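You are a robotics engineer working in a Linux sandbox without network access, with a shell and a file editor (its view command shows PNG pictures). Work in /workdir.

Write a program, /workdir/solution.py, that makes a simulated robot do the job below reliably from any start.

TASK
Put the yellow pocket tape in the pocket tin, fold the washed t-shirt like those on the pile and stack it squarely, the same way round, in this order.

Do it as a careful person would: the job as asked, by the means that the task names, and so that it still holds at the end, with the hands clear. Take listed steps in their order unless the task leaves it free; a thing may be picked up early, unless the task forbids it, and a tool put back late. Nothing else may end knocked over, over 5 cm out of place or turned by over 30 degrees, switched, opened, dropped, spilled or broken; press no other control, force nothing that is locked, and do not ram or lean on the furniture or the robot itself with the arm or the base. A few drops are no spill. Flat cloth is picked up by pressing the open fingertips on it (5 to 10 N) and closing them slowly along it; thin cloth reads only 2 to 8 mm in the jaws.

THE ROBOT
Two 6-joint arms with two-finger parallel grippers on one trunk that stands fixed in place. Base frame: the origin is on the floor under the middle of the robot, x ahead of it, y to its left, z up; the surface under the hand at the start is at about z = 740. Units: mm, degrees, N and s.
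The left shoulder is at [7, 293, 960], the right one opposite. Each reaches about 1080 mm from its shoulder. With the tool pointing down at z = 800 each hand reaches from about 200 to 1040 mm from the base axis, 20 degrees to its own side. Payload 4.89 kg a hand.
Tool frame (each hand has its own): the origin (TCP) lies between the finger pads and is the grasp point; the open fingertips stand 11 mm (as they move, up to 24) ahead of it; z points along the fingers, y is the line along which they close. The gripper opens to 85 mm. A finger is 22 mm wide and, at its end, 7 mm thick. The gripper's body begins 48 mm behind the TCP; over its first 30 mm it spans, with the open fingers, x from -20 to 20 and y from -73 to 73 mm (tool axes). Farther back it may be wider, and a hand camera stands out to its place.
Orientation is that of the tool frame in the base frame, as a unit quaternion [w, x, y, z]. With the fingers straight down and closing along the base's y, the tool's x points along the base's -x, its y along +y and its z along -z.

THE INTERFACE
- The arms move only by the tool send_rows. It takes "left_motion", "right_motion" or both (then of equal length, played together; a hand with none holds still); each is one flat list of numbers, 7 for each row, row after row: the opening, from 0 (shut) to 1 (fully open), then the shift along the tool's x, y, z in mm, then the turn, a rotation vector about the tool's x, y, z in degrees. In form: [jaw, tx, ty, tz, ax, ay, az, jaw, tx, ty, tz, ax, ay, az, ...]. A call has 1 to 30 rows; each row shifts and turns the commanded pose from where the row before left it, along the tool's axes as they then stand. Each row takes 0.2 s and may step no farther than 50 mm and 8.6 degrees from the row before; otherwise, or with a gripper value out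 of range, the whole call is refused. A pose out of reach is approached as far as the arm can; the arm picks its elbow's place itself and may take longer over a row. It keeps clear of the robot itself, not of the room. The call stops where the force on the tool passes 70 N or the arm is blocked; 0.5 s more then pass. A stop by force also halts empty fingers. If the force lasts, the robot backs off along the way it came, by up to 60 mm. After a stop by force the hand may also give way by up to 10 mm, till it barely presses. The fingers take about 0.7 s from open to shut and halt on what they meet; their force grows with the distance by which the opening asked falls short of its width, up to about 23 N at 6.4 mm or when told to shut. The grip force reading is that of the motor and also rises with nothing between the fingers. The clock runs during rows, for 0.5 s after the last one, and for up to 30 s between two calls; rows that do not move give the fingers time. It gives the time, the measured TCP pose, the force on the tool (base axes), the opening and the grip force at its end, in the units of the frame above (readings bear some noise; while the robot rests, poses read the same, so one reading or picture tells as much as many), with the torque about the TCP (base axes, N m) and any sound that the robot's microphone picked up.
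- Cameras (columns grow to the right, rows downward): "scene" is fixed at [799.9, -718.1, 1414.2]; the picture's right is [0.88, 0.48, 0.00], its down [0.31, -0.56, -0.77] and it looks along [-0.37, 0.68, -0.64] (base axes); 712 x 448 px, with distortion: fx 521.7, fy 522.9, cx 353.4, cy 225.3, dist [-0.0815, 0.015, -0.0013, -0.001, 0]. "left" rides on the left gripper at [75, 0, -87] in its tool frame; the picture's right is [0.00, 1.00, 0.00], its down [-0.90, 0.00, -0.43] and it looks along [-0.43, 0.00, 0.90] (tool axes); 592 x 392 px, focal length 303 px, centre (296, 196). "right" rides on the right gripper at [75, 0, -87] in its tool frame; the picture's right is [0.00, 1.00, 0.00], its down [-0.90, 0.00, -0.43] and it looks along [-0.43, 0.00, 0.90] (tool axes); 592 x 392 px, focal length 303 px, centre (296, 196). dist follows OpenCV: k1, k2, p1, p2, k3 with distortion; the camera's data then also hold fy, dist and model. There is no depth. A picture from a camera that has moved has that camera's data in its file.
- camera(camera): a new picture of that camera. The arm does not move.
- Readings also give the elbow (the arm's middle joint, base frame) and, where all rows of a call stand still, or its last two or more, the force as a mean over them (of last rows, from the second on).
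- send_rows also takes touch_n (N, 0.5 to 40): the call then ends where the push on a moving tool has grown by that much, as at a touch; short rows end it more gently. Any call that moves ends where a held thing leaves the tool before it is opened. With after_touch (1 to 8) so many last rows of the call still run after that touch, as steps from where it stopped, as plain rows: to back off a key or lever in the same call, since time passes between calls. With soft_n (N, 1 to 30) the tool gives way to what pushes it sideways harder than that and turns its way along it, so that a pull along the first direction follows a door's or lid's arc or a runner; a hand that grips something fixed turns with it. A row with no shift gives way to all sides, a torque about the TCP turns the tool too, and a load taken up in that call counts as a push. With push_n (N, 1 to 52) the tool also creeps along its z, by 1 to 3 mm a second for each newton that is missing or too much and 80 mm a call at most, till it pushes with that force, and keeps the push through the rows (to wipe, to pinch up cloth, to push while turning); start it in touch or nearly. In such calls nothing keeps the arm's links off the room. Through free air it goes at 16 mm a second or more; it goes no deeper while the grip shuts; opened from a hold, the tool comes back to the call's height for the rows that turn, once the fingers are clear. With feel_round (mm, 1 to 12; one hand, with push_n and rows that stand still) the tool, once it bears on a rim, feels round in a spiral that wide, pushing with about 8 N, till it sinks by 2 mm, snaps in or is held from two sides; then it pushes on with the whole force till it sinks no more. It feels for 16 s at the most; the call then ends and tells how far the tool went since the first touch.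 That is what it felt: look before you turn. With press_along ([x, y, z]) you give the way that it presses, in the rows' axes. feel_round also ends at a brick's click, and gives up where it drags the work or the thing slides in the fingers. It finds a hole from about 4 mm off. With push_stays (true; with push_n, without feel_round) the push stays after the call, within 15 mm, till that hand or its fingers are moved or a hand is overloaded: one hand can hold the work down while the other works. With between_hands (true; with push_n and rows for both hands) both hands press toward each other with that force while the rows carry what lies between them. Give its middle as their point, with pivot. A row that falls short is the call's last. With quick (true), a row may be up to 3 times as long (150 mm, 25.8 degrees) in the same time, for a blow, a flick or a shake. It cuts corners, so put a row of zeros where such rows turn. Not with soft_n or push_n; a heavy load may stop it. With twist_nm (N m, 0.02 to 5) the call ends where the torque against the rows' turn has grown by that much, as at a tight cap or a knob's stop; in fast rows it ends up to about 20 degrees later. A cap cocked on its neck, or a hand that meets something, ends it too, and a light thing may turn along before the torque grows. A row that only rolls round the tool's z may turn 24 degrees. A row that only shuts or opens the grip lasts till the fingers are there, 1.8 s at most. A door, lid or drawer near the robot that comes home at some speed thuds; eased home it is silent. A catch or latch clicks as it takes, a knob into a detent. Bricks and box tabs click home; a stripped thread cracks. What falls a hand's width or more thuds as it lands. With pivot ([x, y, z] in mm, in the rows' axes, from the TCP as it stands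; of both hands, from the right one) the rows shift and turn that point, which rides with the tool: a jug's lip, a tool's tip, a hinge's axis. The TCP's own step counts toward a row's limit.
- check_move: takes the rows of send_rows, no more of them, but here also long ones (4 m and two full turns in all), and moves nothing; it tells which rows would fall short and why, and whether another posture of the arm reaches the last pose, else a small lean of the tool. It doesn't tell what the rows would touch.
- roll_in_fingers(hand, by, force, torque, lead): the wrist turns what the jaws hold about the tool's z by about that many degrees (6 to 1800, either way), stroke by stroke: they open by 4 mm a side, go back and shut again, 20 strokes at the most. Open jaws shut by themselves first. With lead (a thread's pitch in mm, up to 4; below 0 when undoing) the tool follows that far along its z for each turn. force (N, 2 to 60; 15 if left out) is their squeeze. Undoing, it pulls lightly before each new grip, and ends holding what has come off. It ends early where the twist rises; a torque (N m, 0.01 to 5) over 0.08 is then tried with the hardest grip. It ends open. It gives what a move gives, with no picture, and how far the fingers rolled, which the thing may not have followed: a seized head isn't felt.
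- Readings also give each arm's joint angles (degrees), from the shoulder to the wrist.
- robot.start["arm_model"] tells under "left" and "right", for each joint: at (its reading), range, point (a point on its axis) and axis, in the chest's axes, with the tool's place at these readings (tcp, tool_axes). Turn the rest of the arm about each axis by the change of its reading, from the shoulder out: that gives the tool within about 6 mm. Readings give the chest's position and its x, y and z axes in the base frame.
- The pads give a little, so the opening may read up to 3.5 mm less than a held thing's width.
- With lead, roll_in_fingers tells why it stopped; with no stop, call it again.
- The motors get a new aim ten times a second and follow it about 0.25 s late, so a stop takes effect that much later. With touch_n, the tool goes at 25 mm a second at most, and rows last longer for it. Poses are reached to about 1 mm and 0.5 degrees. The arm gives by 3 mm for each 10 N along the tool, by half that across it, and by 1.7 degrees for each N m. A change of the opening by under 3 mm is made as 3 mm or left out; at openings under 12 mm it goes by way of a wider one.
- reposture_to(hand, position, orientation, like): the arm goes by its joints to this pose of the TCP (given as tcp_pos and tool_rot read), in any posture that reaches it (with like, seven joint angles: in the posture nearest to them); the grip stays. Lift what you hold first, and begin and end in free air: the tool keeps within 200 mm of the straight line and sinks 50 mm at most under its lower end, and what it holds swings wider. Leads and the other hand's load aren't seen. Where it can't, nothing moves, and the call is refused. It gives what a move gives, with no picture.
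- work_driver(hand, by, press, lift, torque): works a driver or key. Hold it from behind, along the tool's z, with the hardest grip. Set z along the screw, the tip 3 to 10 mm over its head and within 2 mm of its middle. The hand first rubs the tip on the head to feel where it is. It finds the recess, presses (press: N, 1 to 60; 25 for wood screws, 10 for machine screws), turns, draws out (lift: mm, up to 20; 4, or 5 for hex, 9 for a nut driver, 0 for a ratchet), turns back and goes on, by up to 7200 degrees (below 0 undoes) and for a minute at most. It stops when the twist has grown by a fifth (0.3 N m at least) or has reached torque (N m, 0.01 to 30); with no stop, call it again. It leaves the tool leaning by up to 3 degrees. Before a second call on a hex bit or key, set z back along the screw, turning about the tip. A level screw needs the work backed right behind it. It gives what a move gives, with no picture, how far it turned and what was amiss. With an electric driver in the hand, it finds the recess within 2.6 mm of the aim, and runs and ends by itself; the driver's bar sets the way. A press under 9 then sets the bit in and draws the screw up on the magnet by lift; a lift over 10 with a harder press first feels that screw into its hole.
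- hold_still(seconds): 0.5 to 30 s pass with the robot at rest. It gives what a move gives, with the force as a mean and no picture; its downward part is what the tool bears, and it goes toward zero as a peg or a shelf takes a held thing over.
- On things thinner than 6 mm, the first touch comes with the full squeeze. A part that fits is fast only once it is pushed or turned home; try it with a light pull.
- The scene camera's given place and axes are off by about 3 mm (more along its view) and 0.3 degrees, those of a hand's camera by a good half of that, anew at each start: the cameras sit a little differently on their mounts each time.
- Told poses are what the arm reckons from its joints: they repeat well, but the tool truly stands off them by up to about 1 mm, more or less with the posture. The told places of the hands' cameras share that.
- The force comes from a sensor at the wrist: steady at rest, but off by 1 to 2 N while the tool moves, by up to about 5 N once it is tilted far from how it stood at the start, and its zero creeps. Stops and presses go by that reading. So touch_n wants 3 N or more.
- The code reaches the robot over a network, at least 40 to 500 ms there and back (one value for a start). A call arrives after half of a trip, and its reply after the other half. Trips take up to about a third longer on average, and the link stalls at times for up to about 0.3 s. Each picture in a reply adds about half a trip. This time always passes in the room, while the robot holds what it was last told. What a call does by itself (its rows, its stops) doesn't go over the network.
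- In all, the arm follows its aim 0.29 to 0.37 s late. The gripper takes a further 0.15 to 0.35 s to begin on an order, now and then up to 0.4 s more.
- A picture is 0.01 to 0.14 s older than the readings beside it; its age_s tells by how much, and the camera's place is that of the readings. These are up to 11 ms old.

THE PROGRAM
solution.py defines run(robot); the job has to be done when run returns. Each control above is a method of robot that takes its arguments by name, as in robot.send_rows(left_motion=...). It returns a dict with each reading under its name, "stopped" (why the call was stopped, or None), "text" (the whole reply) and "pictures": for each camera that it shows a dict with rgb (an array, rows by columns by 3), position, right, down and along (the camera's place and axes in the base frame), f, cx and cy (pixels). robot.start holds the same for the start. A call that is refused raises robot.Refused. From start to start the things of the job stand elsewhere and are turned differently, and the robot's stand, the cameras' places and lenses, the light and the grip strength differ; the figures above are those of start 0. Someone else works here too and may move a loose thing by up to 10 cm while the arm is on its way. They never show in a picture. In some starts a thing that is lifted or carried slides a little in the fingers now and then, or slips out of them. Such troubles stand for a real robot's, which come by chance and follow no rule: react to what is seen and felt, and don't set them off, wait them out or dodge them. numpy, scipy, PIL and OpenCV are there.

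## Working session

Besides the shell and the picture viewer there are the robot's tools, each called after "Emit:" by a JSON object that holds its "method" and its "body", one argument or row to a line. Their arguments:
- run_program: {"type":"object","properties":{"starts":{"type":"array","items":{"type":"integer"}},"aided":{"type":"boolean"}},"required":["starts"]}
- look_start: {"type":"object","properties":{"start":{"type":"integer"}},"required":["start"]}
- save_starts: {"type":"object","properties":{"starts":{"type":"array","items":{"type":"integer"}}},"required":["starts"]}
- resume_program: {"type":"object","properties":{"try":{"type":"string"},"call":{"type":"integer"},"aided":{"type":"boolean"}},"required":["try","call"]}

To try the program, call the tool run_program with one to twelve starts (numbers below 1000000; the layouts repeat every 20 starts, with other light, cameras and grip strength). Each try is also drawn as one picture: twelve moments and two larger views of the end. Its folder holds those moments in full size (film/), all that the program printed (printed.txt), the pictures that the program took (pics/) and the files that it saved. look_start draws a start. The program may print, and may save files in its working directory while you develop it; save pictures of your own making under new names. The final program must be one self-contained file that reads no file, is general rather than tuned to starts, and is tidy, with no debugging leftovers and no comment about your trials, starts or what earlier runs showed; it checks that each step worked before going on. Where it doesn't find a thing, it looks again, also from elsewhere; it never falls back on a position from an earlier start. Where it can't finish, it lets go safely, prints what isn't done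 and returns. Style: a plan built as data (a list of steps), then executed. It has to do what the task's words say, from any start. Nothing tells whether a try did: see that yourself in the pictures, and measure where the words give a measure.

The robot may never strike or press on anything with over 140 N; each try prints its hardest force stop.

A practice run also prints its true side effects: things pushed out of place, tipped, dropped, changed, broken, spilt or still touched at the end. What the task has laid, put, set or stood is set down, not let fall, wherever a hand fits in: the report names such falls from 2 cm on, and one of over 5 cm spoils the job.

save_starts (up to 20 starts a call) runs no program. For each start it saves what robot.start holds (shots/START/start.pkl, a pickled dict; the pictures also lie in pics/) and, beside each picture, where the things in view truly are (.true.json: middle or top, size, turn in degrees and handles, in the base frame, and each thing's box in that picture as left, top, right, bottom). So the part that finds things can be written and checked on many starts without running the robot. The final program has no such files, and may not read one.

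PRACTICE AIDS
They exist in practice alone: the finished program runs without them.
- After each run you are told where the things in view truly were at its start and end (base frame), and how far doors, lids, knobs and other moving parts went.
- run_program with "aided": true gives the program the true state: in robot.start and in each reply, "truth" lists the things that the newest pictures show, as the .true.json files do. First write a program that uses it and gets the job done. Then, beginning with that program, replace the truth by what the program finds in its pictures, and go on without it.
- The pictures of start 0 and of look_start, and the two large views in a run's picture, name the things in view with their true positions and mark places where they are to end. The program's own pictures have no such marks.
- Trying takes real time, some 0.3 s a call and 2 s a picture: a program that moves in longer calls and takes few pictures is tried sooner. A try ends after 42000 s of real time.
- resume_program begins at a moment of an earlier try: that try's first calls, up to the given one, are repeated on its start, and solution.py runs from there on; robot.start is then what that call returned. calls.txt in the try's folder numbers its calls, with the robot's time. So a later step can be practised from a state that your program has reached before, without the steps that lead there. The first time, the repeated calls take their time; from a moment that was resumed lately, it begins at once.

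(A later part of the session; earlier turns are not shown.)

```bash
cd /workdir; ls; ls dev dev/src; wc -l dev/src/*; cat dev/build.sh; cat dev/src/a_head.py dev/src/b_vision.py
```

```text
dev
pics
runs
shots
solution.py
start0
dev:
a.png
b.png
bound.pkl
bound2.pkl
bound3.pkl
build.sh
e1.py
e2.py
e3.py
e4.py
e5.py
e6.py
e7.py
faults.py
fit0.pkl
fit1.pkl
gen.py
gen2.py
geo.py
kin.py
layouts.py
lib.py
log.py
m_left.png
m_right.png
m_scene.png
meas.py
mk.sh
mkvar.py
mock.py
mock6.py
mont.py
o0.txt
o1.txt
opt.py
optC.py
ortho.py
p0.pkl
p1.pkl
pk.py
pk2.py
pk3.py
pk4.py
pk5.py
plan.py
q0.pkl
q1.pkl
queue.txt
r1.py
show.py
src
src_018
src_020
src_J
st013.py
t.py
t10.py
t11.py
t12.py
t13.py
t14.py
t15.py
t16.py
t17.py
t18.py
t19.py
t2.py
t20.py
t21.py
t22.py
t23.py
t24.py
t25.py
t26.py
t27.py
t28.py
t29.py
t3.py
t30.py
t31.py
t32.py
t33.py
t34.py
t4.py
t5.py
t6.py
t7.py
t8.py
t9.py
test_plan.py
test_planC.py
test_vis.py
tv.py
var.py
var0.py
views.py
x1.py
x10.py
x11.py
x12.py
x2.py
x3.py
x4.py
x5.py
x6.py
x7.py
x8.py
x9.py

dev/src:
a_head.py
b_vision.py
c_arm.py
d_plan.py
e_hands.py
f_job.py
   96 dev/src/a_head.py
  172 dev/src/b_vision.py
  123 dev/src/c_arm.py
  188 dev/src/d_plan.py
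  148 dev/src/e_hands.py
  235 dev/src/f_job.py
  962 total
#!/bin/bash
cd /workdir/dev; cat src/[a-z]_*.py "$@" > /workdir/solution.py
"""Put the pocket tape in the tin, then fold the t-shirt and stack it on the pile.

The shirt lies face up, so every fold goes under: both hands pinch the fold line,
lift until the cloth hangs and lay it down again.  The first hold folds it across,
on the table; the second makes both side folds, straight onto the pile.  That takes
both hands, so a pile beyond the left hand's reach is slid nearer and later back.

Units are mm and degrees in the base frame.  A thing's pose is (x, y, heading); a
hand's pose is (x, y, z of the shut fingertips, yaw, lean toward x, lean toward y).
"""
import functools
import itertools
from collections import namedtuple

import cv2
import numpy as np
from scipy.optimize import least_squares
from scipy.spatial import ConvexHull
from scipy.spatial.transform import Rotation

BOTH = LEFT, RIGHT = 0, 1
NAMES = ('left', 'right')
TABLE = 740.0                       # height of the work top
CRUISE = TABLE + 150                # fingertips clear everything on it
STROKE = 85.0                       # of the jaws
TIP = 24.0                          # shut fingertips ahead of the TCP
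UP = np.array([0.0, 0.0, 1.0])


class Trouble(Exception):
    """A step did not work out."""


# ---------------------------------------------------------------- plane geometry

def unit(angle):
    angle = np.radians(angle)
    return np.stack([np.cos(angle), np.sin(angle)], -1)


def wrap(angle, period=360):
    return (angle + period / 2) % period - period / 2


def placed(pose, points):
    """Points (along, to the left) of a thing's own frame, in the base frame."""
    pose, points = np.asarray(pose, float)[..., None, :], np.asarray(points, float)
    return (pose[..., :2] + points[..., :1] * unit(pose[..., 2])
            + points[..., 1:2] * unit(pose[..., 2] + 90))


def shifted(pose, along, left):
    return np.r_[placed(pose, [(along, left)])[0], pose[2]]


def above(poses, height):
    return poses + height * np.eye(6)[2]


def relative(pose, point):
    offset = np.asarray(point)[:2] - pose[:2]
    return np.array([offset @ unit(pose[2]), offset @ unit(pose[2] + 90)])


def mirrored(half):
    """A clockwise outline from its left half."""
    return np.array(half + [(s, -t) for s, t in half[::-1] if t], float)


def rectangle(back, front, right, left):
    return np.array([(back, left), (front, left), (front, right), (back, right)], float)


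def separation(first, second):
    """Room between clockwise convex polygons; negative where they overlap."""
    rooms = []
    for own, other in ((first, second), (second, first)):
        edges = np.roll(own, -1, -2) - own
        normals = edges[..., ::-1] * [-1, 1] / np.linalg.norm(edges, axis=-1, keepdims=True)
        depth = other @ normals.swapaxes(-1, -2) - (own * normals).sum(-1)[..., None, :]
        rooms.append(depth.min(-2).max(-1))
    return np.maximum(*rooms)


def between(keys, at):
    """Rows of keys, interpolated at fractional row numbers."""
    keys = np.asarray(keys, float)
    index = np.minimum(np.asarray(at).astype(int), len(keys) - 2)
    part = (at - index).reshape((-1,) + (1,) * (keys.ndim - 1))
    return keys[index] * (1 - part) + keys[index + 1] * part


def finer(keys, parts):
    return between(keys, np.linspace(0, len(keys) - 1, parts * (len(keys) - 1) + 1))


# ---------------------------------------------------------------- seeing

Thing = namedtuple('Thing', 'name colour outline height headings slack')
Edges = namedtuple('Edges', 'near far left')
AHEAD = range(-45, 46, 3)
TAPE = Thing('tape', 'yellow', rectangle(-26, 26, -26, 26), 22, range(-40, 50, 10), 5)
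TIN = Thing('tin', 'metal', rectangle(-65, 65, -50, 50), 28, range(-90, 90, 6), 5)
SHIRT = Thing('shirt', 'cloth', mirrored([(0, 249), (412, 249), (395, 296), (530, 381), (645, 215),
                                          (670, 143), (700, 78), (681, 0)]), 2, AHEAD, 6)
BODY_HALF = 249                     # from the shirt's middle to its side seam
CREASE = 338                        # from its hem to the cross fold
FOLDED = Thing('half-folded shirt', 'cloth', mirrored([(CREASE - 2, 249), (408, 249), (408, 290), (585, 302),
                                                       (636, 225), (666, 143), (697, 78), (680, 0)]), 6, AHEAD, 14)
LAYER = 20                          # thickness of a folded shirt
PILE = Thing('pile', 'cloth', mirrored([(-180, 137), (144, 141), (160, 84), (177, 71), (163, 0)]),
             3 * LAYER - 8, AHEAD, 12)
STACK = Thing('stack', 'cloth', mirrored([(-182, 143), (147, 143), (165, 88), (182, 74), (167, 0)]),
              3 * LAYER + 8, AHEAD, 22)
PILE_TOP = TABLE + 3 * LAYER
PILE_HALF = np.array([186.0, 143.0])

TOP_COLOUR = np.array([0.4, 0.5, 0.58])
CELL = 5.0                          # the map of the work top
MAP_ORIGIN = np.array([100.0, -1350.0])
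MAP = MAP_ORIGIN + CELL * np.stack(np.mgrid[:240, :440], -1)


def middle(thing, pose):
    return placed(pose, [(thing.outline.min(0) + thing.outline.max(0)) / 2])[0]


def filled(mask):
    out = np.zeros(mask.shape, np.uint8)
    for contour in cv2.findContours(np.uint8(mask), cv2.RETR_EXTERNAL, cv2.CHAIN_APPROX_SIMPLE)[0]:
        cv2.fillConvexPoly(out, cv2.convexHull(contour), 1)
    return out > 0


def opened(mask, size):
    return cv2.morphologyEx(np.uint8(mask), cv2.MORPH_OPEN, np.ones((size, size), np.uint8)) > 0


def balanced(rgb):
    """A picture without its colour cast and exposure, going by the blue of the work top."""
    red, green, blue = cv2.split(rgb)
    top = (blue > 1.04 * red) & (green > 1.02 * red) & (blue > 0.25)
    return rgb * np.float32(TOP_COLOUR / np.median(rgb[top], 0)) if top.mean() > 0.02 else rgb


class View:
    """A hand camera's picture as maps per colour: 1 it is, -1 it is not, 0 hidden."""

    def __init__(self, picture):
        self.eye = np.array(picture['position'], float)
        self.axes = np.array([picture[k] for k in ('right', 'down', 'along')], float)
        self.focal = picture['f']
        self.centre = np.array([picture['cx'], picture['cy']]) - 0.5
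        rgb = balanced(cv2.GaussianBlur(np.float32(picture['rgb']) / 255, (0, 0), 0.7))
        hue, saturation, value = cv2.split(cv2.cvtColor(rgb, cv2.COLOR_RGB2HSV))
        cloth = (hue < 33) & (saturation > 0.5) & (value > 0.27)
        top = (hue > 180) & (hue < 240) & (saturation > 0.15) & (value > 0.17)
        yellow = opened((hue > 35) & (hue < 70) & (saturation > 0.4) & (value > 0.3), 2)
        labels = cv2.connectedComponents(np.uint8(opened(~cloth & ~top, 5)))[1]
        border = np.r_[labels[0], labels[-1], labels[:, 0], labels[:, -1]]
        hidden = np.isin(labels, border[border > 0])
        yellow, metal = filled(yellow), filled((labels > 0) & ~hidden)
        self.maps = {'cloth': np.float32(cloth) - top,
                     'top': np.float32(top),
                     'yellow': np.float32(yellow) - (~yellow & ~hidden),
                     'metal': np.float32(metal) - (~metal & ~hidden)}

    def sample(self, colour, points, z):
        z = np.broadcast_to(z, points.shape[:-1])[..., None]
        ray = (np.concatenate([points, z], -1) - self.eye) @ self.axes.T
        pixels = np.float32(self.centre + self.focal * ray[..., :2] / np.maximum(ray[..., 2:], 1))
        return cv2.remap(self.maps[colour], pixels[..., 0], pixels[..., 1], cv2.INTER_LINEAR)


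def mosaic(views, colour, z):
    layers = np.array([view.sample(colour, MAP, z) for view in views])
    return np.float32(layers.sum(0) / np.maximum(np.abs(layers).sum(0), 1))


def rim_points(outline):
    """Points spaced along an outline, clear of its corners and of sleeves, and their outward normals."""
    spacing = min(22, np.ptp(outline[:, 1]) / 14)
    points, normals = [], []
    for start, end in zip(outline, np.roll(outline, -1, 0)):
        length = np.linalg.norm(end - start)
        way = (end - start) / length
        for along in np.linspace(8, length - 8, max(2, int(length / spacing))):
            if abs(start[1] + along * way[1]) <= BODY_HALF:
                points.append(start + along * way)
                normals.append((-way[1], way[0]))
    return np.array(points), np.array(normals)


def edge_offsets(views, thing, pose, reach):
    """How far outside each rim point the pictures show the edge: nan hidden, inf missing."""
    points, normals = rim_points(thing.outline)
    points, normals = placed(pose, points), placed((0, 0, pose[2]), normals)
    steps = np.arange(-reach - 8, reach + 8.5)
    lines = points[:, None] + steps[:, None] * normals[:, None]
    total, weight, missing = np.zeros((3, len(points)))
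    for view in views:
        facing = ((view.eye[:2] - points) * normals).sum(1) > 0
        z = TABLE + np.where(facing, min(8, thing.height / 4), thing.height)
        values = view.sample(thing.colour, lines, z[:, None])
        inner = values.cumsum(1)
        near_best = inner > inner.max(1, keepdims=True) - 0.5
        edge = (near_best * (steps + 0.5)).sum(1) / near_best.sum(1)
        depth = edge[:, None] - steps
        inside, outside = ((values * band).sum(1) / np.maximum(band.sum(1), 1)
                           for band in (np.abs(depth - 6) < 3, np.abs(depth + 6) < 3))
        clear = (inside > 0.5) & (outside < -0.5)
        trust = clear * np.where(facing & (thing.height > 15), 0.1, 1)
        total, weight = total + trust * edge, weight + trust
        missing += np.abs(values.mean(1)) > 0.85
    return np.where(weight > 0, total / np.maximum(weight, 1e-9), np.where(missing, np.inf, np.nan))


def refine(views, thing, pose):
    """Fit the outline to the edges near it; None if they don't bear it out."""
    points, normals = rim_points(thing.outline)
    size = np.abs(points).max()
    turn = (points[:, 0] * normals[:, 1] - points[:, 1] * normals[:, 0]) / size
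    effect = np.c_[normals, turn]
    for reach in (14, 10, 6, 6):
        offsets = edge_offsets(views, thing, pose, thing.slack + reach)
        seen = np.isfinite(offsets)
        if seen.mean() < 0.35 or np.linalg.svd(effect[seen], compute_uv=False)[-1] < 0.5:
            return None
        change = least_squares(lambda c: effect[seen] @ c - offsets[seen], np.zeros(3),
                               loss='soft_l1', f_scale=thing.slack / 2).x
        pose = shifted(pose, *change[:2]) + [0, 0, np.degrees(change[2] / size)]
    return pose if (np.abs(offsets[~np.isnan(offsets)]) < thing.slack).mean() > 0.75 else None


def has_moved(views, thing, pose):
    """Whether many of the edges that these views should show are far from their place."""
    offsets = edge_offsets(views, thing, pose, 40)
    return (np.abs(offsets) > 25).sum() > max(3, (np.abs(offsets) <= 25).sum() / 2)


def locate(views, thing, near=None):
    """Search the map for the thing's outline, near a pose if one is given; None if it doesn't show."""
    plan = mosaic(views, thing.colour, TABLE + thing.height * 0.7)
    half = int(np.linalg.norm(thing.outline, axis=1).max() / CELL) + 6
    band = np.ones((7, 7), np.uint8)
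    best = (-np.inf, None)
    for heading in np.add(thing.headings, 0 if near is None else near[2]):
        shape = np.zeros((2 * half + 1,) * 2, np.uint8)
        corners = half + placed((0, 0, heading), thing.outline)[:, ::-1] / CELL
        cv2.fillPoly(shape, [np.int32(np.round(corners))], 1)
        stamp = 2 * np.float32(shape) - cv2.erode(shape, band) - cv2.dilate(shape, band)
        score = cv2.filter2D(plan, -1, stamp, borderType=cv2.BORDER_CONSTANT) / np.abs(stamp).sum()
        if near is not None:
            score -= np.linalg.norm(MAP + middle(thing, (0, 0, heading)) - middle(thing, near), axis=-1) > 200
        if score.max() > best[0]:
            best = score.max(), np.r_[MAP[np.unravel_index(score.argmax(), score.shape)], heading]
    return refine(views, thing, best[1])


def table_edges(views):
    """How far the work top shows toward the robot, away from it and to the left."""
    shown = opened(mosaic(views, 'top', TABLE) > 0.5, 5) | (mosaic(views, 'cloth', TABLE) > 0.9)
    labels = cv2.connectedComponents(np.uint8(opened(shown, 5)))[1]
    table = labels == np.bincount(labels[labels > 0], minlength=1).argmax()
    x, y = MAP[table.sum(1) * CELL > 250, 0, 0], MAP[0, table.sum(0) * CELL > 250, 1]
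    return Edges(x.min(), x.max(), y.max()) if len(x) and len(y) else None
```

```bash
cd /workdir; cat dev/src/c_arm.py dev/src/d_plan.py
```

```text
# ---------------------------------------------------------------- the arms

SHOULDERS = np.array([(60, 420, 960), (60, -420, 960)], float)
UPPER_ARM, FOREARM, WRIST_ASIDE, WRIST_BACK, HAND = 425, 392, 134, 100, 242
LINK_RADII = np.array([85, 82, 47, 84, 50, 68, 38, 39, 39, 35, 22, 21.0])
SLAB = np.array([160, 555, 797])              # the arms' mounting: its front, sides and top
FINGERS_DOWN = Rotation.from_quat([0, 1, 0, 0])
CAMERA = np.array([75, 0, -87 - TIP])         # from the fingertips, tool axes
PARKED = np.array([(450, 330, 1000, 0, 0, 0), (450, -680, 1000, 0, 0, 0)], float)


def leaning(lean):
    return Rotation.from_rotvec(np.stack([lean[..., 1], -lean[..., 0], 0 * lean[..., 0]], -1), degrees=True)


def tool_frame(pose):
    """TCP and orientation of hand poses."""
    turn = leaning(pose[..., 4:]) * Rotation.from_rotvec(pose[..., 3:4] * UP, degrees=True) * FINGERS_DOWN
    return pose[..., :3] - turn.apply(TIP * UP), turn


def hand_pose(tcp, turn, near_yaw):
    along = turn.apply(UP)
    aside = np.linalg.norm(along[:2])
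    lean = along[:2] * np.degrees(np.arctan2(aside, -along[2])) / max(aside, 1e-9)
    ahead = (leaning(lean).inv() * turn).apply([-1, 0, 0])
    yaw = near_yaw + wrap(np.degrees(np.arctan2(ahead[1], ahead[0])) - near_yaw)
    return np.r_[tcp + TIP * along, yaw, lean]


def drawn_back(poses, way):
    """Hand poses moved back along their fingers."""
    along = leaning(poses.reshape(-1, 6)[:, 4:]).apply(-UP)
    return poses - way * np.c_[along, 0 * along].reshape(poses.shape)


def bearing(hand, point):
    offset = point[..., :2] - SHOULDERS[hand, :2]
    return np.degrees(np.arctan2(offset[..., 1], offset[..., 0]))


def posture(hand, poses):
    """The links as segments, the reach to spare and the last joint's angle for hand poses."""
    tcp, turn = tool_frame(poses)
    mirror = np.array([1, 1 if hand == RIGHT else -1, 1])
    tcp = (tcp - SHOULDERS[hand]) * mirror
    x, y, z = (turn.apply(axis) * mirror for axis in np.eye(3))
    wrist = tcp - HAND * z
    radius = np.hypot(wrist[:, 0], wrist[:, 1])
    swing = np.degrees(np.arctan2(wrist[:, 1], wrist[:, 0]) - np.arcsin(np.minimum(1, WRIST_ASIDE / radius)))
    out = np.c_[unit(swing), 0 * swing]
    side = np.cross(UP, out)
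    last = np.cross(z, side)
    last /= np.linalg.norm(last, axis=1, keepdims=True)
    end = wrist - WRIST_BACK * last
    span = np.hypot((end * out).sum(1), end[:, 2])
    bend = np.clip((UPPER_ARM ** 2 + span ** 2 - FOREARM ** 2) / (2 * UPPER_ARM * span), -1, 1)
    rise = (np.arctan2(end[:, 2], (end * out).sum(1)) + np.arccos(bend))[:, None]
    elbow = UPPER_ARM * (np.cos(rise) * out + np.sin(rise) * UP)
    knuckle = end - WRIST_ASIDE * side
    links = [(0 * out - 100 * UP, 0 * out + 20 * UP), (135 * side, 0.11 * elbow + 140 * side),
             (138 * side, elbow + 138 * side), (0.93 * elbow + 162 * side, elbow + 24 * side),
             (elbow - 7 * side, knuckle - 7 * side), (0.11 * elbow + 0.89 * knuckle, knuckle),
             (knuckle - 25 * side, end), (end - 22 * last, wrist), (wrist - 31 * z, tcp - 87 * z),
             (tcp - 55 * z - 47 * y, tcp - 55 * z + 47 * y), (tcp - 60 * z, tcp),
             (tcp - 100 * z - 41 * x, tcp - 100 * z + 74 * x)]
    twist = np.degrees(np.arctan2((np.cross(x, last) * z).sum(1), -(last * x).sum(1)))
    upright = swing - mirror[1] * poses[:, 3]
    spare = np.min([UPPER_ARM + FOREARM - span, span - 150, radius - 170], 0)
    return ((np.array(links) * mirror + SHOULDERS[hand]).transpose(2, 0, 1, 3), spare,
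            upright + wrap(twist - upright))


def link_gap(first, second):
    """The least room between the outer links of one arm and the inner links of another."""
    dot = functools.partial(np.einsum, '...k,...k')
    one, two = np.diff(first, axis=2), np.diff(second, axis=2).swapaxes(1, 2)
    offset = first[:, :, None, 0] - second[:, None, :, 0]
    both, on_one, on_two = dot(one, two), dot(one, offset), dot(two, offset)
    long_one, long_two = dot(one, one), dot(two, two)
    s = np.clip((both * on_two - on_one * long_two) / (long_one * long_two - both ** 2 + 1), 0, 1)
    t = np.clip((both * s + on_two) / long_two, 0, 1)
    s = np.clip((both * t - on_one) / long_one, 0, 1)
    offset += s[..., None] * one - t[..., None] * two
    radii = LINK_RADII[-first.shape[1]:, None] + LINK_RADII[:second.shape[1]]
    return (np.sqrt(dot(offset, offset)) - radii).min((1, 2))


def box_gap(links, pose, extent):
    """The least room between the outer links of an arm and a box that stands on the floor."""
    points = links[:, :, None, 0] + np.linspace(0, 1, 5)[:, None] * np.diff(links, axis=2)
    points[..., :2] = (points[..., :2] - pose[:2]) @ unit(pose[2] + np.array([0, 90])).T
    outside = np.linalg.norm(np.maximum(0, np.abs(points) - extent), axis=-1)
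    return (outside.min(2) - LINK_RADII[-links.shape[1]:]).min(1)


def margins(path, far_edge, pile=None):
    """Room (mm) at poses of both hands: between the arms, then for each in reach, at the wrist's
    end, to the wall, to its own shoulder, to the slab and to the pile."""
    arms = [posture(hand, path[:, hand]) for hand in BOTH]
    rooms = [link_gap(arms[LEFT][0], arms[RIGHT][0]) - 12]
    for links, spare, twist in arms:
        rooms += [spare, 3 * (172 - np.abs(twist)),
                  far_edge + 90 - (links[..., 0] + LINK_RADII[:, None]).max((1, 2)),
                  link_gap(links[:, 7:], links[:, :3]) - 12, box_gap(links[:, 9:], np.zeros(3), SLAB) + 5]
        if pile is not None:
            rooms.append(box_gap(links[:, 9:], pile, np.r_[PILE_HALF, PILE_TOP]) + 15)
    return np.stack(rooms, 1)


def view_pose(hand, target, height, yaw):
    """A reachable pose that shows the target clear of the fingers, from as near above as can be."""
    inward = -unit(bearing(hand, target))
    yaw = bearing(hand, target) + wrap(yaw - bearing(hand, target), 180)
    for back in range(0, 700, 20):
        lean = -inward * np.degrees(np.arctan2(back, height)) - 12 * unit(yaw)
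        pose = np.r_[target[:2] + back * inward, TABLE + height, yaw, lean]
        pose[:3] -= tool_frame(pose)[1].apply(CAMERA)
        if posture(hand, pose[None])[1][0] > 20:
            return pose
    raise Trouble('there is no place to look from')


# ---------------------------------------------------------------- planning the folds

# A fold gives stations for the line from the left hand's pinch to the right one's, first in the
# frame of what is picked up and then in that of where it is laid.  A station is the line's middle
# (along, to the left, height), its turn, its rise and the fingers' roll across it.  A move is the
# station that it ends at, its step per row, and the seconds that the cloth then hangs at rest.
# The jaws begin a pinch at `opening`; they read `thickness` at least if it caught every layer.
Fold = namedtuple('Fold', 'thing span floor lift lay moves opening thickness')
CROSS_FOLD = Fold(thing=SHIRT, span=430, floor=TABLE,
                  lift=[(CREASE, 0, 2, -90, 0, 0), (CREASE, 0, 400, -90, 0, 0)],
                  lay=[(755, 0, 372, -90, 0, 10), (395, 0, 35, -90, 0, 20), (353, 0, 13, -90, 0, 22)],
                  moves=[(1, 35, 0), (2, 35, 1.5), (4, 25, 0)], opening=0.5, thickness=1.5)
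# The hands go out to the right and come back, which makes the right fold.  Where they turn, the
# crease's end is held lower and nearer the collar: slack, it kinks cleanly instead of rucking.
SIDE_FOLDS = Fold(thing=FOLDED, span=260, floor=PILE_TOP,
                  lift=[(498, 132, 4, 0, 0, 0), (498, 32, 503, 0, 0, 0)],
                  lay=[(-19, 80, 503, 0, 0, 0), (-4, -145, 260, 0, 12, 0), (-4, -90, 222, 0, 12, 0),
                       (-19, 40, 34, 0, 0, 0), (-19, 109, 18, 0, 0, 0)],
                  moves=[(1, 40, 0), (2, 35, 1.5), (6, 47, 0)], opening=0.7, thickness=5.3)
LEG = 4                             # poses of a path from one station to the next
BRUSH = 15                          # by so much the cloth's edge may meet the tin or the pile
FOLDED_BODY = rectangle(CREASE, 660, -BODY_HALF, BODY_HALF)
FOLDED_AREA = mirrored([(CREASE - 5, 255), (405, 305), (590, 310), (660, 245), (705, 78)])


def stations(pose, table, floor):
    """A fold's stations in the base frame, for one pose or many."""
    table = np.array(table, float)
    rows = np.broadcast_to(table, np.shape(pose)[:-1] + table.shape).copy()
    rows[..., :2] = placed(pose, table)
    rows[..., 2] += floor
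    rows[..., 3] += np.asarray(pose)[..., 2:]
    return rows


def fingertips(rows, span):
    half = np.concatenate([unit(rows[..., 3]) * span, rows[..., 4:5]], -1) / 2
    return np.stack([rows[..., :3] - half, rows[..., :3] + half], -2)


def lean_limit(z):
    return np.clip(28 + (z - TABLE) / 11, 28, 60)


def rough_room(rows, span, far_edge):
    """Room over a set of stations: in reach with the hands leaning out, to the slab and to the wall."""
    tips = fingertips(rows, span)
    offset = tips - SHOULDERS
    distance = np.linalg.norm(offset[..., :2], axis=-1)
    z = tips[..., 2]
    in_line = np.abs((offset[..., :2] * unit(rows[..., 3:4])).sum(-1)) / distance
    rise = np.radians(np.where(z < TABLE + 8, 22 * in_line, lean_limit(z) - 4)) - np.arctan2(HAND + TIP, WRIST_BACK)
    hand = np.hypot(HAND + TIP, WRIST_BACK)
    out = np.sqrt((UPPER_ARM + FOREARM) ** 2 - (offset[..., 2] - hand * np.sin(rise)) ** 2) + hand * np.cos(rise)
    return np.min([np.hypot(out, WRIST_ASIDE) - distance, distance - 280, tips[..., 0] - SLAB[0] - 40,
                   far_edge + 62 - tips[..., 0]], (0, -1, -2))


def with_ends(path):
    """A fold's path with the poses before the pinch and after the release."""
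    return np.r_[above(path[:1], 45), path, above(drawn_back(path[-1:], 35), 25)]


def plan_fold(fold, source, target, pile, far_edge):
    """Paths of both hands that make a fold, the one with the most room first."""
    rows = np.vstack([stations(source, fold.lift, TABLE), stations(target, fold.lay, fold.floor)])
    dense = finer(rows, LEG)
    tips = fingertips(dense, fold.span)
    line = dense[:, 3, None, None]
    firm = np.where(rows[:, 2] < fold.floor + 60, 0.3, 0.04)[:, None, None, None] * [1, 1, 3]

    def paths(turns, flips):
        """Turns are pitch along the line, roll across it and skew, by station, variant and hand."""
        turns = turns.copy()
        turns[0, ..., 1] = 0                # both fingertips must meet the cloth together
        turns = finer(turns, LEG)
        lean = turns[..., :1] * unit(line) + turns[..., 1:2] * unit(line + 90)
        return np.concatenate([np.broadcast_to(tips[:, None], turns.shape),
                               (line + flips + turns[..., 2])[..., None], lean], -1)

    def costs(variants, flips):
        turns = variants.reshape(-1, len(rows), 2, 3).swapaxes(0, 1)
        poses = paths(turns, flips)
        poses = with_ends(poses[::2])
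        room = margins(poses.reshape(-1, 2, 6), far_edge, pile).reshape(*poses.shape[:2], -1)
        steep = np.linalg.norm(poses[..., 4:], axis=-1) - lean_limit(poses[..., 2])
        wanted = np.stack(np.broadcast_arrays(turns[0, ..., 0], rows[:, 5, None, None], 0), -1)
        terms = (np.maximum(0, 25 - room), 2 * np.maximum(0, steep), firm * (turns - wanted),
                 0.3 * turns[:1, ..., 0], 0.05 * np.diff(turns, axis=0))
        return np.hstack([term.swapaxes(0, 1).reshape(turns.shape[1], -1) for term in terms])

    def slopes(turns, flips):
        return (costs(turns + 0.01 * np.eye(len(turns)), flips) - costs(turns, flips)).T / 0.01

    choices = []
    for hand in BOTH:
        twists = {flip: np.abs(dense[:, 3] + flip - bearing(hand, tips[:, hand])).max() for flip in (0, 180, -180)}
        choices.append([flip for flip in twists if twists[flip] <= max(150, min(twists.values()) + 20)])
    fits = []
    for flips, (pitch, roll) in itertools.product(itertools.product(*choices), [(0, 0), (-22, 0), (0, -30)]):
        start = np.zeros((len(rows), 2, 3))
        start[:2, :, 0] = pitch, -pitch
        start[2:, LEFT, 1] = roll
        fit = least_squares(lambda turns, flips: costs(turns, flips)[0], start.ravel(), slopes,
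                            args=(flips,), x_scale=10, ftol=0.01, max_nfev=30)
        fits.append((fit.cost, paths(fit.x.reshape(-1, 1, 2, 3), flips)[:, 0]))
    return [path for _, path in sorted(fits, key=lambda fit: fit[0])]


def push_poses(pile, goal, lean):
    """The right hand's poses for a push through the pile's middle: ready, in touch, at the end, away."""
    endwise = np.abs(relative(pile, goal)).argmax() == 0
    pile, depth = pile + (0, 0, 90 * endwise), PILE_HALF[0 if endwise else 1]
    along, left = relative(pile, goal)
    inward = np.sign(left) * unit(pile[2] + 90)
    contact = shifted(pile, np.clip(-0.85 * depth * along / abs(left), -60, 60), 0)[:2] - (depth + 11) * inward
    way = shifted(pile, 1.15 * along, left)[:2] - pile[:2]          # the pile lags a slanting push
    spots = contact + np.outer([0, 0, 1, 1], way) - np.outer([24, 0, 0, 24], inward)
    return [np.r_[spot, TABLE - 6, pile[2] - 90, lean * inward] for spot in spots]


def swept_by(pile, goal):
    """The area that the pile passes over."""
    length, width = PILE_HALF
    corners = placed([pile, goal], rectangle(-length, length + 15, -width, width)).reshape(-1, 2)
    return corners[ConvexHull(corners).vertices[::-1]]


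def shirt_places(tin, edges):
    """Where the shirt might lie between its folds, and the room that each place roughly leaves."""
    grid = np.stack(np.meshgrid(np.arange(edges.near + 150, edges.far - 130, 12), np.arange(-500, 500, 16),
                                np.arange(-112, 49, 8)), -1).reshape(-1, 3)
    places = np.c_[placed(grid, [-FOLDED_BODY.mean(0)])[:, 0], grid[:, 2]]
    x, y = placed(places, FOLDED_BODY).T
    rooms = np.min([separation(placed(places, FOLDED_AREA), tin) + BRUSH,
                    x.min(0) - edges.near + 20, edges.far + 20 - x.max(0), edges.left + 20 - y.max(0),
                    rough_room(stations(places, CROSS_FOLD.lay, TABLE), CROSS_FOLD.span, edges.far),
                    rough_room(stations(places, SIDE_FOLDS.lift, TABLE), SIDE_FOLDS.span, edges.far)], 0)
    return places[rooms > 5], rooms[rooms > 5]


def pile_spots(pile, tin, edges):
    """Where the pile might be slid, the room that this roughly leaves, and what speaks against it."""
    for left, skew in [(0, 0), *itertools.product(range(40, 860, 20), range(-16, 28, 4))]:
        spot = shifted(pile, -left * np.tan(np.radians(skew)), left)
        room = rough_room(stations(spot, SIDE_FOLDS.lay, PILE_TOP), SIDE_FOLDS.span, edges.far)
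        if left:
            swept = swept_by(pile, spot)
            pushes = [(PARKED[LEFT], pose) for pose in push_poses(pile, spot, 0) + push_poses(spot, pile, 10)]
            room = min(room, swept[:, 0].min() - max(edges.near - 100, SLAB[0]), separation(swept, tin) - 40,
                       10 + margins(np.array(pushes), edges.far).min())
        if room > 5:
            yield spot, min(room, 45), 0.015 * left + 0.03 * skew ** 2


def plan_layout(shirt, tin, pile, edges):
    """Paths for the cross fold, where it lays the shirt, and where the pile stands for the side folds."""
    tin = placed(tin, TIN.outline)
    places, rooms = shirt_places(tin, edges)
    areas = placed(places, FOLDED_AREA)
    spots, scores = [], []
    for spot, room, drawback in pile_spots(pile, tin, edges):
        clear = separation(areas, swept_by(pile, spot)) + BRUSH
        spots.append(spot)
        scores.append(np.where(clear > 5, np.minimum(room, np.minimum(rooms, clear)), -np.inf)
                      + 0.04 * (np.minimum(rooms, 70) + np.minimum(clear, 70)) - drawback)
    spots, scores = np.array(spots), np.array(scores)
    best_room, best = 3, None
    for _ in range(20):
        if best_room > 18 or not np.isfinite(scores).any():
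            break
        i, j = np.unravel_index(scores.argmax(), scores.shape)
        cross = plan_fold(CROSS_FOLD, shirt, places[j], pile, edges.far)
        sides = plan_fold(SIDE_FOLDS, places[j], spots[i], spots[i], edges.far)
        rooms = margins(with_ends(sides[0]), edges.far, spots[i])
        at_place = min(margins(with_ends(cross[0]), edges.far, pile).min(), rooms[:LEG + 3].min())
        at_spot = rooms[LEG + 3:].min()
        if min(at_place, at_spot) > best_room:
            best_room, best = min(at_place, at_spot), (cross, places[j], spots[i])
        if at_place < at_spot:
            scores[:, np.abs(areas - areas[j]).max((1, 2)) < 50] = -np.inf
        else:
            scores[np.abs(spots - spots[i]).max(1) < 25] = -np.inf
    if best is None:
        raise Trouble('there is no room within reach of both hands to fold the shirt')
    return best
```

```bash
cd /workdir; cat dev/src/e_hands.py dev/src/f_job.py
```

```text
# ---------------------------------------------------------------- moving

def paced(keys, step, ramp):
    """Poses along the keys, a row apart, that start and end gently."""
    dense = finer(keys, 12)
    lengths = []
    for hand in BOTH:
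        tcp, turn = tool_frame(dense[:, hand])
        lengths += [np.linalg.norm(np.diff(tcp, axis=0), axis=1) / step,
                    np.degrees((turn[:-1].inv() * turn[1:]).magnitude()) / 7.5]
    covered = np.r_[0, np.cumsum(np.max(lengths, 0) + 1e-6)]
    for count in itertools.count(1):
        speed = np.minimum(1, np.minimum(np.arange(1, count + 1), np.arange(count, 0, -1)) / ramp)
        if speed.sum() >= covered[-1]:
            at = np.interp(speed.cumsum() / speed.sum() * covered[-1], covered, np.arange(len(dense)))
            return between(dense, at)


def raised(poses):
    """Both hands' poses at cruising height or above, drawn in where that is out of reach."""
    poses = poses.copy()
    for hand, pose in enumerate(poses):
        if pose[2] < CRUISE:
            pose[2] = CRUISE
            pose[:2] -= max(0, 8 - posture(hand, pose[None])[1][0]) * unit(bearing(hand, pose))
    return poses


def arguments(motions):
    return {NAMES[hand] + '_motion': np.round(rows, 3).ravel().tolist() for hand, rows in motions.items()}


class Hands:
    """Moves the arms through hand poses, and reads and looks with them."""

    def __init__(self, robot):
        self.robot = robot
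        self.far_edge = 1000.0
        self.note(robot.start)
        self.jaws = [min(1.0, self.width(hand) / STROKE) for hand in BOTH]

    def note(self, readings):
        self.readings = readings
        self.poses = np.array([self.read_pose(hand) for hand in BOTH])

    def read_pose(self, hand):
        tcp, turn, joints = (np.array(self.readings[f'{NAMES[hand]}_{key}'], float)
                             for key in ('tcp_pos', 'tool_rot', 'joint angles'))
        wound = joints[0] - joints[-1]
        return hand_pose(tcp, Rotation.from_quat(np.roll(turn, -1)), wound if hand == RIGHT else -wound)

    def width(self, hand):
        return self.readings[NAMES[hand] + '_grip_width']

    def rows(self, path, hands):
        """The rows that take these hands from where they are along a path."""
        motions = {}
        for hand in hands:
            tcp, turn = tool_frame(np.vstack([self.poses[hand], path[:, hand]]))
            back = turn[:-1].inv()
            motions[hand] = np.c_[np.full(len(path), self.jaws[hand]), back.apply(np.diff(tcp, axis=0)),
                                  (back * turn[1:]).as_rotvec(degrees=True)]
        return motions

    def send(self, motions, **options):
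        self.note(self.robot.send_rows(**arguments(motions), **options))
        return self.readings['stopped']

    def can_follow(self, path):
        return 'fall short' not in self.robot.check_move(**arguments(self.rows(path, BOTH)))['text']

    def grip(self, hands, openings, **options):
        """Take the jaws through these openings where they stand."""
        stopped = self.send({hand: [(opening, 0, 0, 0, 0, 0, 0) for opening in openings] for hand in hands},
                            **options)
        for hand in hands:
            self.jaws[hand] = openings[-1]
        if stopped:
            raise Trouble(stopped)

    def follow(self, keys, step=45, ramp=2, hands=BOTH, **options):
        """Move through poses of both hands; tells whether a touch that was asked for ended it."""
        path = paced(np.array([self.poses, *keys]), step, ramp)
        for part in np.array_split(path, -(-len(path) // 30)):
            stopped = self.send(self.rows(part, hands), **options)
            if stopped and 'touch_n' in options and 'as was asked' in stopped:
                return True
            if stopped:
                raise Trouble(stopped)
            if np.abs(self.poses - part[-1]).max() > 15:
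                raise Trouble('an arm fell short of its aim')
        return False

    def move(self, hand, *poses, **options):
        """Move one hand straight through poses."""
        keys = np.tile(self.poses, (len(poses), 1, 1))
        keys[:, hand] = poses
        return self.follow(keys, hands=[hand], **options)

    def route(self, end, room):
        """Keys to poses of both hands, over the things and round each other."""
        stops = np.array([self.poses, raised(self.poses), PARKED, raised(end), end])
        onward = [(0, 1), (1, 2, 3), (2, 3), (3, 4), (4,)]

        @functools.cache
        def way_on(at):
            """The cost and the keys of the best way on, with each hand at one of its stops."""
            ways = []
            for after in itertools.product(onward[at[LEFT]], onward[at[RIGHT]]):
                if after != at:
                    leg = np.array([stops[at, BOTH], stops[after, BOTH]])
                    tight = np.maximum(0, room - margins(finer(leg, 12), self.far_edge)[1:])
                    length = np.linalg.norm(leg[1] - leg[0], axis=1).max() + 5
                    cost, keys = way_on(after)
                    ways.append((cost + length * (1 + (tight ** 2).mean()), [leg[1], *keys]))
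            return min(ways, key=lambda way: way[0], default=(0, []))
        return way_on((0, 0))[1]

    def travel(self, goals):
        """Bring hands to poses; a hand that would be in the way is parked."""
        end = np.array([goals.get(hand, self.poses[hand]) for hand in BOTH])
        if margins(end[None], self.far_edge)[0, 0] < 35:
            end = np.array([goals.get(hand, PARKED[hand]) for hand in BOTH])
        try:
            self.follow(self.route(end, 25))
        except Trouble:
            self.follow(self.route(PARKED, 50))
            self.follow(self.route(end, 50))

    def rest(self, seconds):
        self.note(self.robot.hold_still(seconds=seconds))

    def picture(self, hand):
        return View(self.robot.camera(camera=NAMES[hand])['pictures'][NAMES[hand]])

    def look(self, targets, height, yaw=0):
        """Views of one point for each hand that is given one; the other is parked."""
        self.travel({hand: view_pose(hand, np.asarray(targets[hand], float), height, yaw)
                     if hand in targets else PARKED[hand] for hand in BOTH})
        return [self.picture(hand) for hand in targets]

    def withdraw(self):
        """Draw low hands back along their fingers, then up a little."""
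        low = self.poses[:, 2:3] < CRUISE
        back = drawn_back(self.poses, 35 * low)
        self.follow([back, above(back, 25 * low)], step=30)


# ---------------------------------------------------------------- the job

SURVEY = [{LEFT: (400, 170), RIGHT: (420, -720)}, {LEFT: (760, -20), RIGHT: (760, -520)},
          {LEFT: (640, 380), RIGHT: (600, -950)}, {LEFT: (420, -100), RIGHT: (380, -900)},
          {LEFT: (600, 120), RIGHT: (520, -620)}, {LEFT: (480, 300), RIGHT: (720, -780)}]
TAPE_WIDTH = 52
PINCH_FORCE = 8


class Job:
    """What is known of the things, and the steps that change them."""

    def __init__(self, robot):
        self.hands = Hands(robot)
        self.edges = self.tape = self.tin = self.shirt = self.pile = None
        self.spot = self.home = None        # where the pile is needed, and where it belongs
        self.look_of_pile = PILE

    def survey(self):
        """Find everything, from more places as long as something is missing."""
        views = self.hands.look(SURVEY[0], 520)
        for targets in SURVEY[1:]:
            views += self.hands.look(targets, 520)
            found = [locate(views, thing) for thing in (TAPE, TIN, SHIRT, PILE)]
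            self.edges = table_edges(views)
            if self.edges and all(pose is not None for pose in found):
                self.tape, self.tin, self.shirt, self.pile = found
                self.hands.far_edge = self.edges.far
                return
        raise Trouble('the tape, the tin, the shirt and the pile are not all to be seen')

    def find(self, thing, near, hand, height):
        """Look at a thing afresh where it was, and from elsewhere if it doesn't show there."""
        length, width = np.ptp(thing.outline, axis=0)
        views = []
        for aside, higher, turn in [(0, 0, 0), (0, 150, -30), (-150, 150, -90), (150, 150, 30)]:
            views += self.hands.look({hand: middle(thing, near) + (0, aside)}, min(560, height + higher),
                                     near[2] + 90 * (length >= width) + turn)
            pose = locate(views, thing, near)
            if pose is not None:
                return pose
        raise Trouble(f'the {thing.name} is not to be seen')

    # ------------------------------------------------------------ the tape

    def tape_in_tin(self):
        self.tin = self.find(TIN, self.tin, LEFT, 380)
        self.tape = self.find(TAPE, self.tape, LEFT, 280)
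        return (np.abs(relative(self.tin, self.tape)) < TIN.outline.max(0) - 20).all()

    def put_tape(self):
        if self.tape_in_tin():
            return
        try:
            self.carry_tape()
        finally:
            self.hands.grip([LEFT], [max(0.78, self.hands.jaws[LEFT])])
            self.hands.withdraw()
        if not self.tape_in_tin():
            raise Trouble('it does not lie in the tin')

    def carry_tape(self):
        hands = self.hands
        tin = placed(self.tin, TIN.outline)
        yaws = wrap(self.tape[2], 90) + np.array([0, -90, 90])
        yaw = max(yaws, key=lambda yaw: min(15, separation(
            placed((*self.tape[:2], yaw), rectangle(-12, 12, -55, 55)), tin)))
        grasp = np.r_[self.tape[:2], TABLE + 3, yaw, 0, 0]
        target = np.r_[self.tin[:2], TABLE + 3, yaw + wrap(self.tin[2] + 90 - yaw, 180), 0, 0]
        hands.jaws[LEFT] = 0.95
        hands.travel({LEFT: above(grasp, 40)})
        if hands.move(LEFT, grasp, step=5, ramp=1, touch_n=5):
            raise Trouble('a finger met something on the way down')
        hands.grip([LEFT], [0.5])
        if abs(hands.width(LEFT) - TAPE_WIDTH) > 6:
            raise Trouble('the jaws did not close on it')
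        hands.move(LEFT, above(grasp, 40), above(target, 40), step=30)
        hands.move(LEFT, above(target, -6), step=4, ramp=1, touch_n=4)
        if hands.poses[LEFT, 2] > target[2] + 17:
            hands.move(LEFT, above(target, 40), above(grasp, 40), step=30)
            hands.move(LEFT, above(grasp, -6), step=4, ramp=1, touch_n=4)
            raise Trouble('it met the rim of the tin')
        self.tape = self.tin

    # ------------------------------------------------------------ the shirt

    def approach(self, fold, paths):
        """Bring the hands over the start of a path that they can follow, and return that path."""
        hands = self.hands
        hands.jaws = [fold.opening] * 2
        for path in paths:
            if margins(path, hands.far_edge).min() < 0:
                continue
            heights = np.array([above(path[0], height) for height in (150, 100, 45)])
            hands.travel(dict(enumerate(heights[np.minimum(15, margins(heights, hands.far_edge).min(1)).argmax()])))
            if hands.can_follow(path):
                if has_moved([hands.picture(hand) for hand in BOTH], fold.thing, self.shirt):
                    raise Trouble('the shirt has been moved')
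                return path
        raise Trouble('the hands cannot both follow the fold')

    def pinch(self, fold, poses):
        """Press the open fingertips on the cloth and shut them along it, until they hold every layer."""
        hands = self.hands
        start = poses.copy()
        start[:, 2] += 3 + 11 * np.sin(np.radians(np.linalg.norm(start[:, 4:], axis=1)))
        for more in range(4):
            opening = fold.opening + 0.1 * more
            hands.jaws = [opening] * 2
            hands.follow([above(start, 30)])
            hands.follow([start], step=10, ramp=1)
            hands.grip(BOTH, [opening] * 3 + [*np.arange(opening, 0.05, -0.125), 0, 0],
                       push_n=PINCH_FORCE + 0.6 * more)
            if min(map(hands.width, BOTH)) > fold.thickness:
                return
            self.release()
        raise Trouble('the cloth could not be pinched')

    def release(self):
        self.hands.grip(BOTH, [0.4])
        self.hands.withdraw()

    def fold(self, fold, paths):
        hands = self.hands
        path = self.approach(fold, paths)
        self.pinch(fold, path[0])
        reached = 0
        try:
            for station, step, seconds in fold.moves:
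                hands.follow(path[LEG * reached + 1:LEG * station + 1], step=step, ramp=5)
                if min(map(hands.width, BOTH)) < 1:
                    raise Trouble('the cloth slipped out of a hand')
                if seconds:
                    hands.rest(seconds)
                reached = station
        except Trouble:
            nearest = np.abs(path - hands.poses).sum((1, 2)).argmin()
            hands.follow(above(path[nearest::-1], 10), step=30)
            raise
        finally:
            self.release()
        hands.follow(path[path[:, :, 2].min(1) > fold.floor + 130][-1:])

    def fold_across(self):
        self.shirt = self.find(SHIRT, self.shirt, RIGHT, 560)
        paths, place, self.spot = plan_layout(self.shirt, self.tin, self.pile, self.edges)
        self.fold(CROSS_FOLD, paths)
        self.shirt = place

    def see_folded(self):
        nearer = LEFT if middle(FOLDED, self.shirt)[1] > 50 else RIGHT
        self.shirt = self.find(FOLDED, self.shirt, nearer, 540)

    def fold_onto_pile(self):
        self.see_folded()
        self.fold(SIDE_FOLDS, plan_fold(SIDE_FOLDS, self.shirt, self.pile, self.pile, self.edges.far))
        self.look_of_pile = STACK

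    def check_stack(self):
        if np.linalg.norm(relative(self.pile, self.find(STACK, self.pile, RIGHT, 540))) > 25:
            raise Trouble('the shirt does not lie squarely on the pile')

    # ------------------------------------------------------------ the pile

    def see_pile(self):
        self.pile = self.find(self.look_of_pile, self.pile, RIGHT, 540)

    def pile_is_at(self, goal, tolerance):
        return np.linalg.norm(relative(self.pile, goal)) < tolerance

    def slide_pile(self, goal, lean):
        """Push the pile to a place, with two fingertips low on its side."""
        if self.pile_is_at(goal, 20):
            return
        hands = self.hands
        ready, start, end, away = push_poses(self.pile, goal, lean)
        hands.jaws[RIGHT] = 1.0
        hands.travel({LEFT: PARKED[LEFT], RIGHT: above(ready, 120)})
        try:
            hands.move(RIGHT, above(ready, 75), step=20)
            if hands.move(RIGHT, ready, step=5, ramp=1, touch_n=4):
                raise Trouble('a finger met something beside the pile')
            hands.move(RIGHT, start, step=8, ramp=1)
            hands.move(RIGHT, end, step=22, ramp=4)
            hands.move(RIGHT, away, step=30)
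        finally:
            self.pile = self.pile + np.r_[hands.poses[RIGHT, :2] - ready[:2], 0]
            self.see_pile()
        if not self.pile_is_at(goal, 30):
            raise Trouble('it did not go where it was pushed')

    def fetch_pile(self):
        if self.home is None:
            self.see_pile()
            self.home = self.pile
        self.slide_pile(self.spot, 0)

    def return_pile(self):
        if self.home is not None:
            self.slide_pile(self.home, 10)

    def park(self):
        self.hands.travel(dict(enumerate(PARKED)))


# A step that tidies up is taken even after another one has failed.
Step = namedtuple('Step', 'name action tries tidies')
PLAN = [Step('find the things', Job.survey, 2, False),
        Step('put the tape in the tin', Job.put_tape, 5, False),
        Step('fold the shirt across', Job.fold_across, 3, False),
        Step('check the cross fold', Job.see_folded, 1, False),
        Step('slide the pile within reach of both hands', Job.fetch_pile, 3, False),
        Step('fold the sides under, onto the pile', Job.fold_onto_pile, 3, False),
        Step('check the stack', Job.check_stack, 1, False),
        Step('slide the pile back to its place', Job.return_pile, 3, True),
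        Step('take the hands clear', Job.park, 2, True)]


def carry_out(step, job, robot):
    for _ in range(step.tries):
        try:
            step.action(job)
            return True
        except (Trouble, robot.Refused) as trouble:
            print(f'Could not {step.name}: {trouble}.')
    return False


def run(robot):
    job = Job(robot)
    undone = []
    for step in PLAN:
        if (undone and not step.tidies) or not carry_out(step, job, robot):
            undone.append(step.name)
    print('Not done: ' + '; '.join(undone) + '.' if undone else 'Done.')
```

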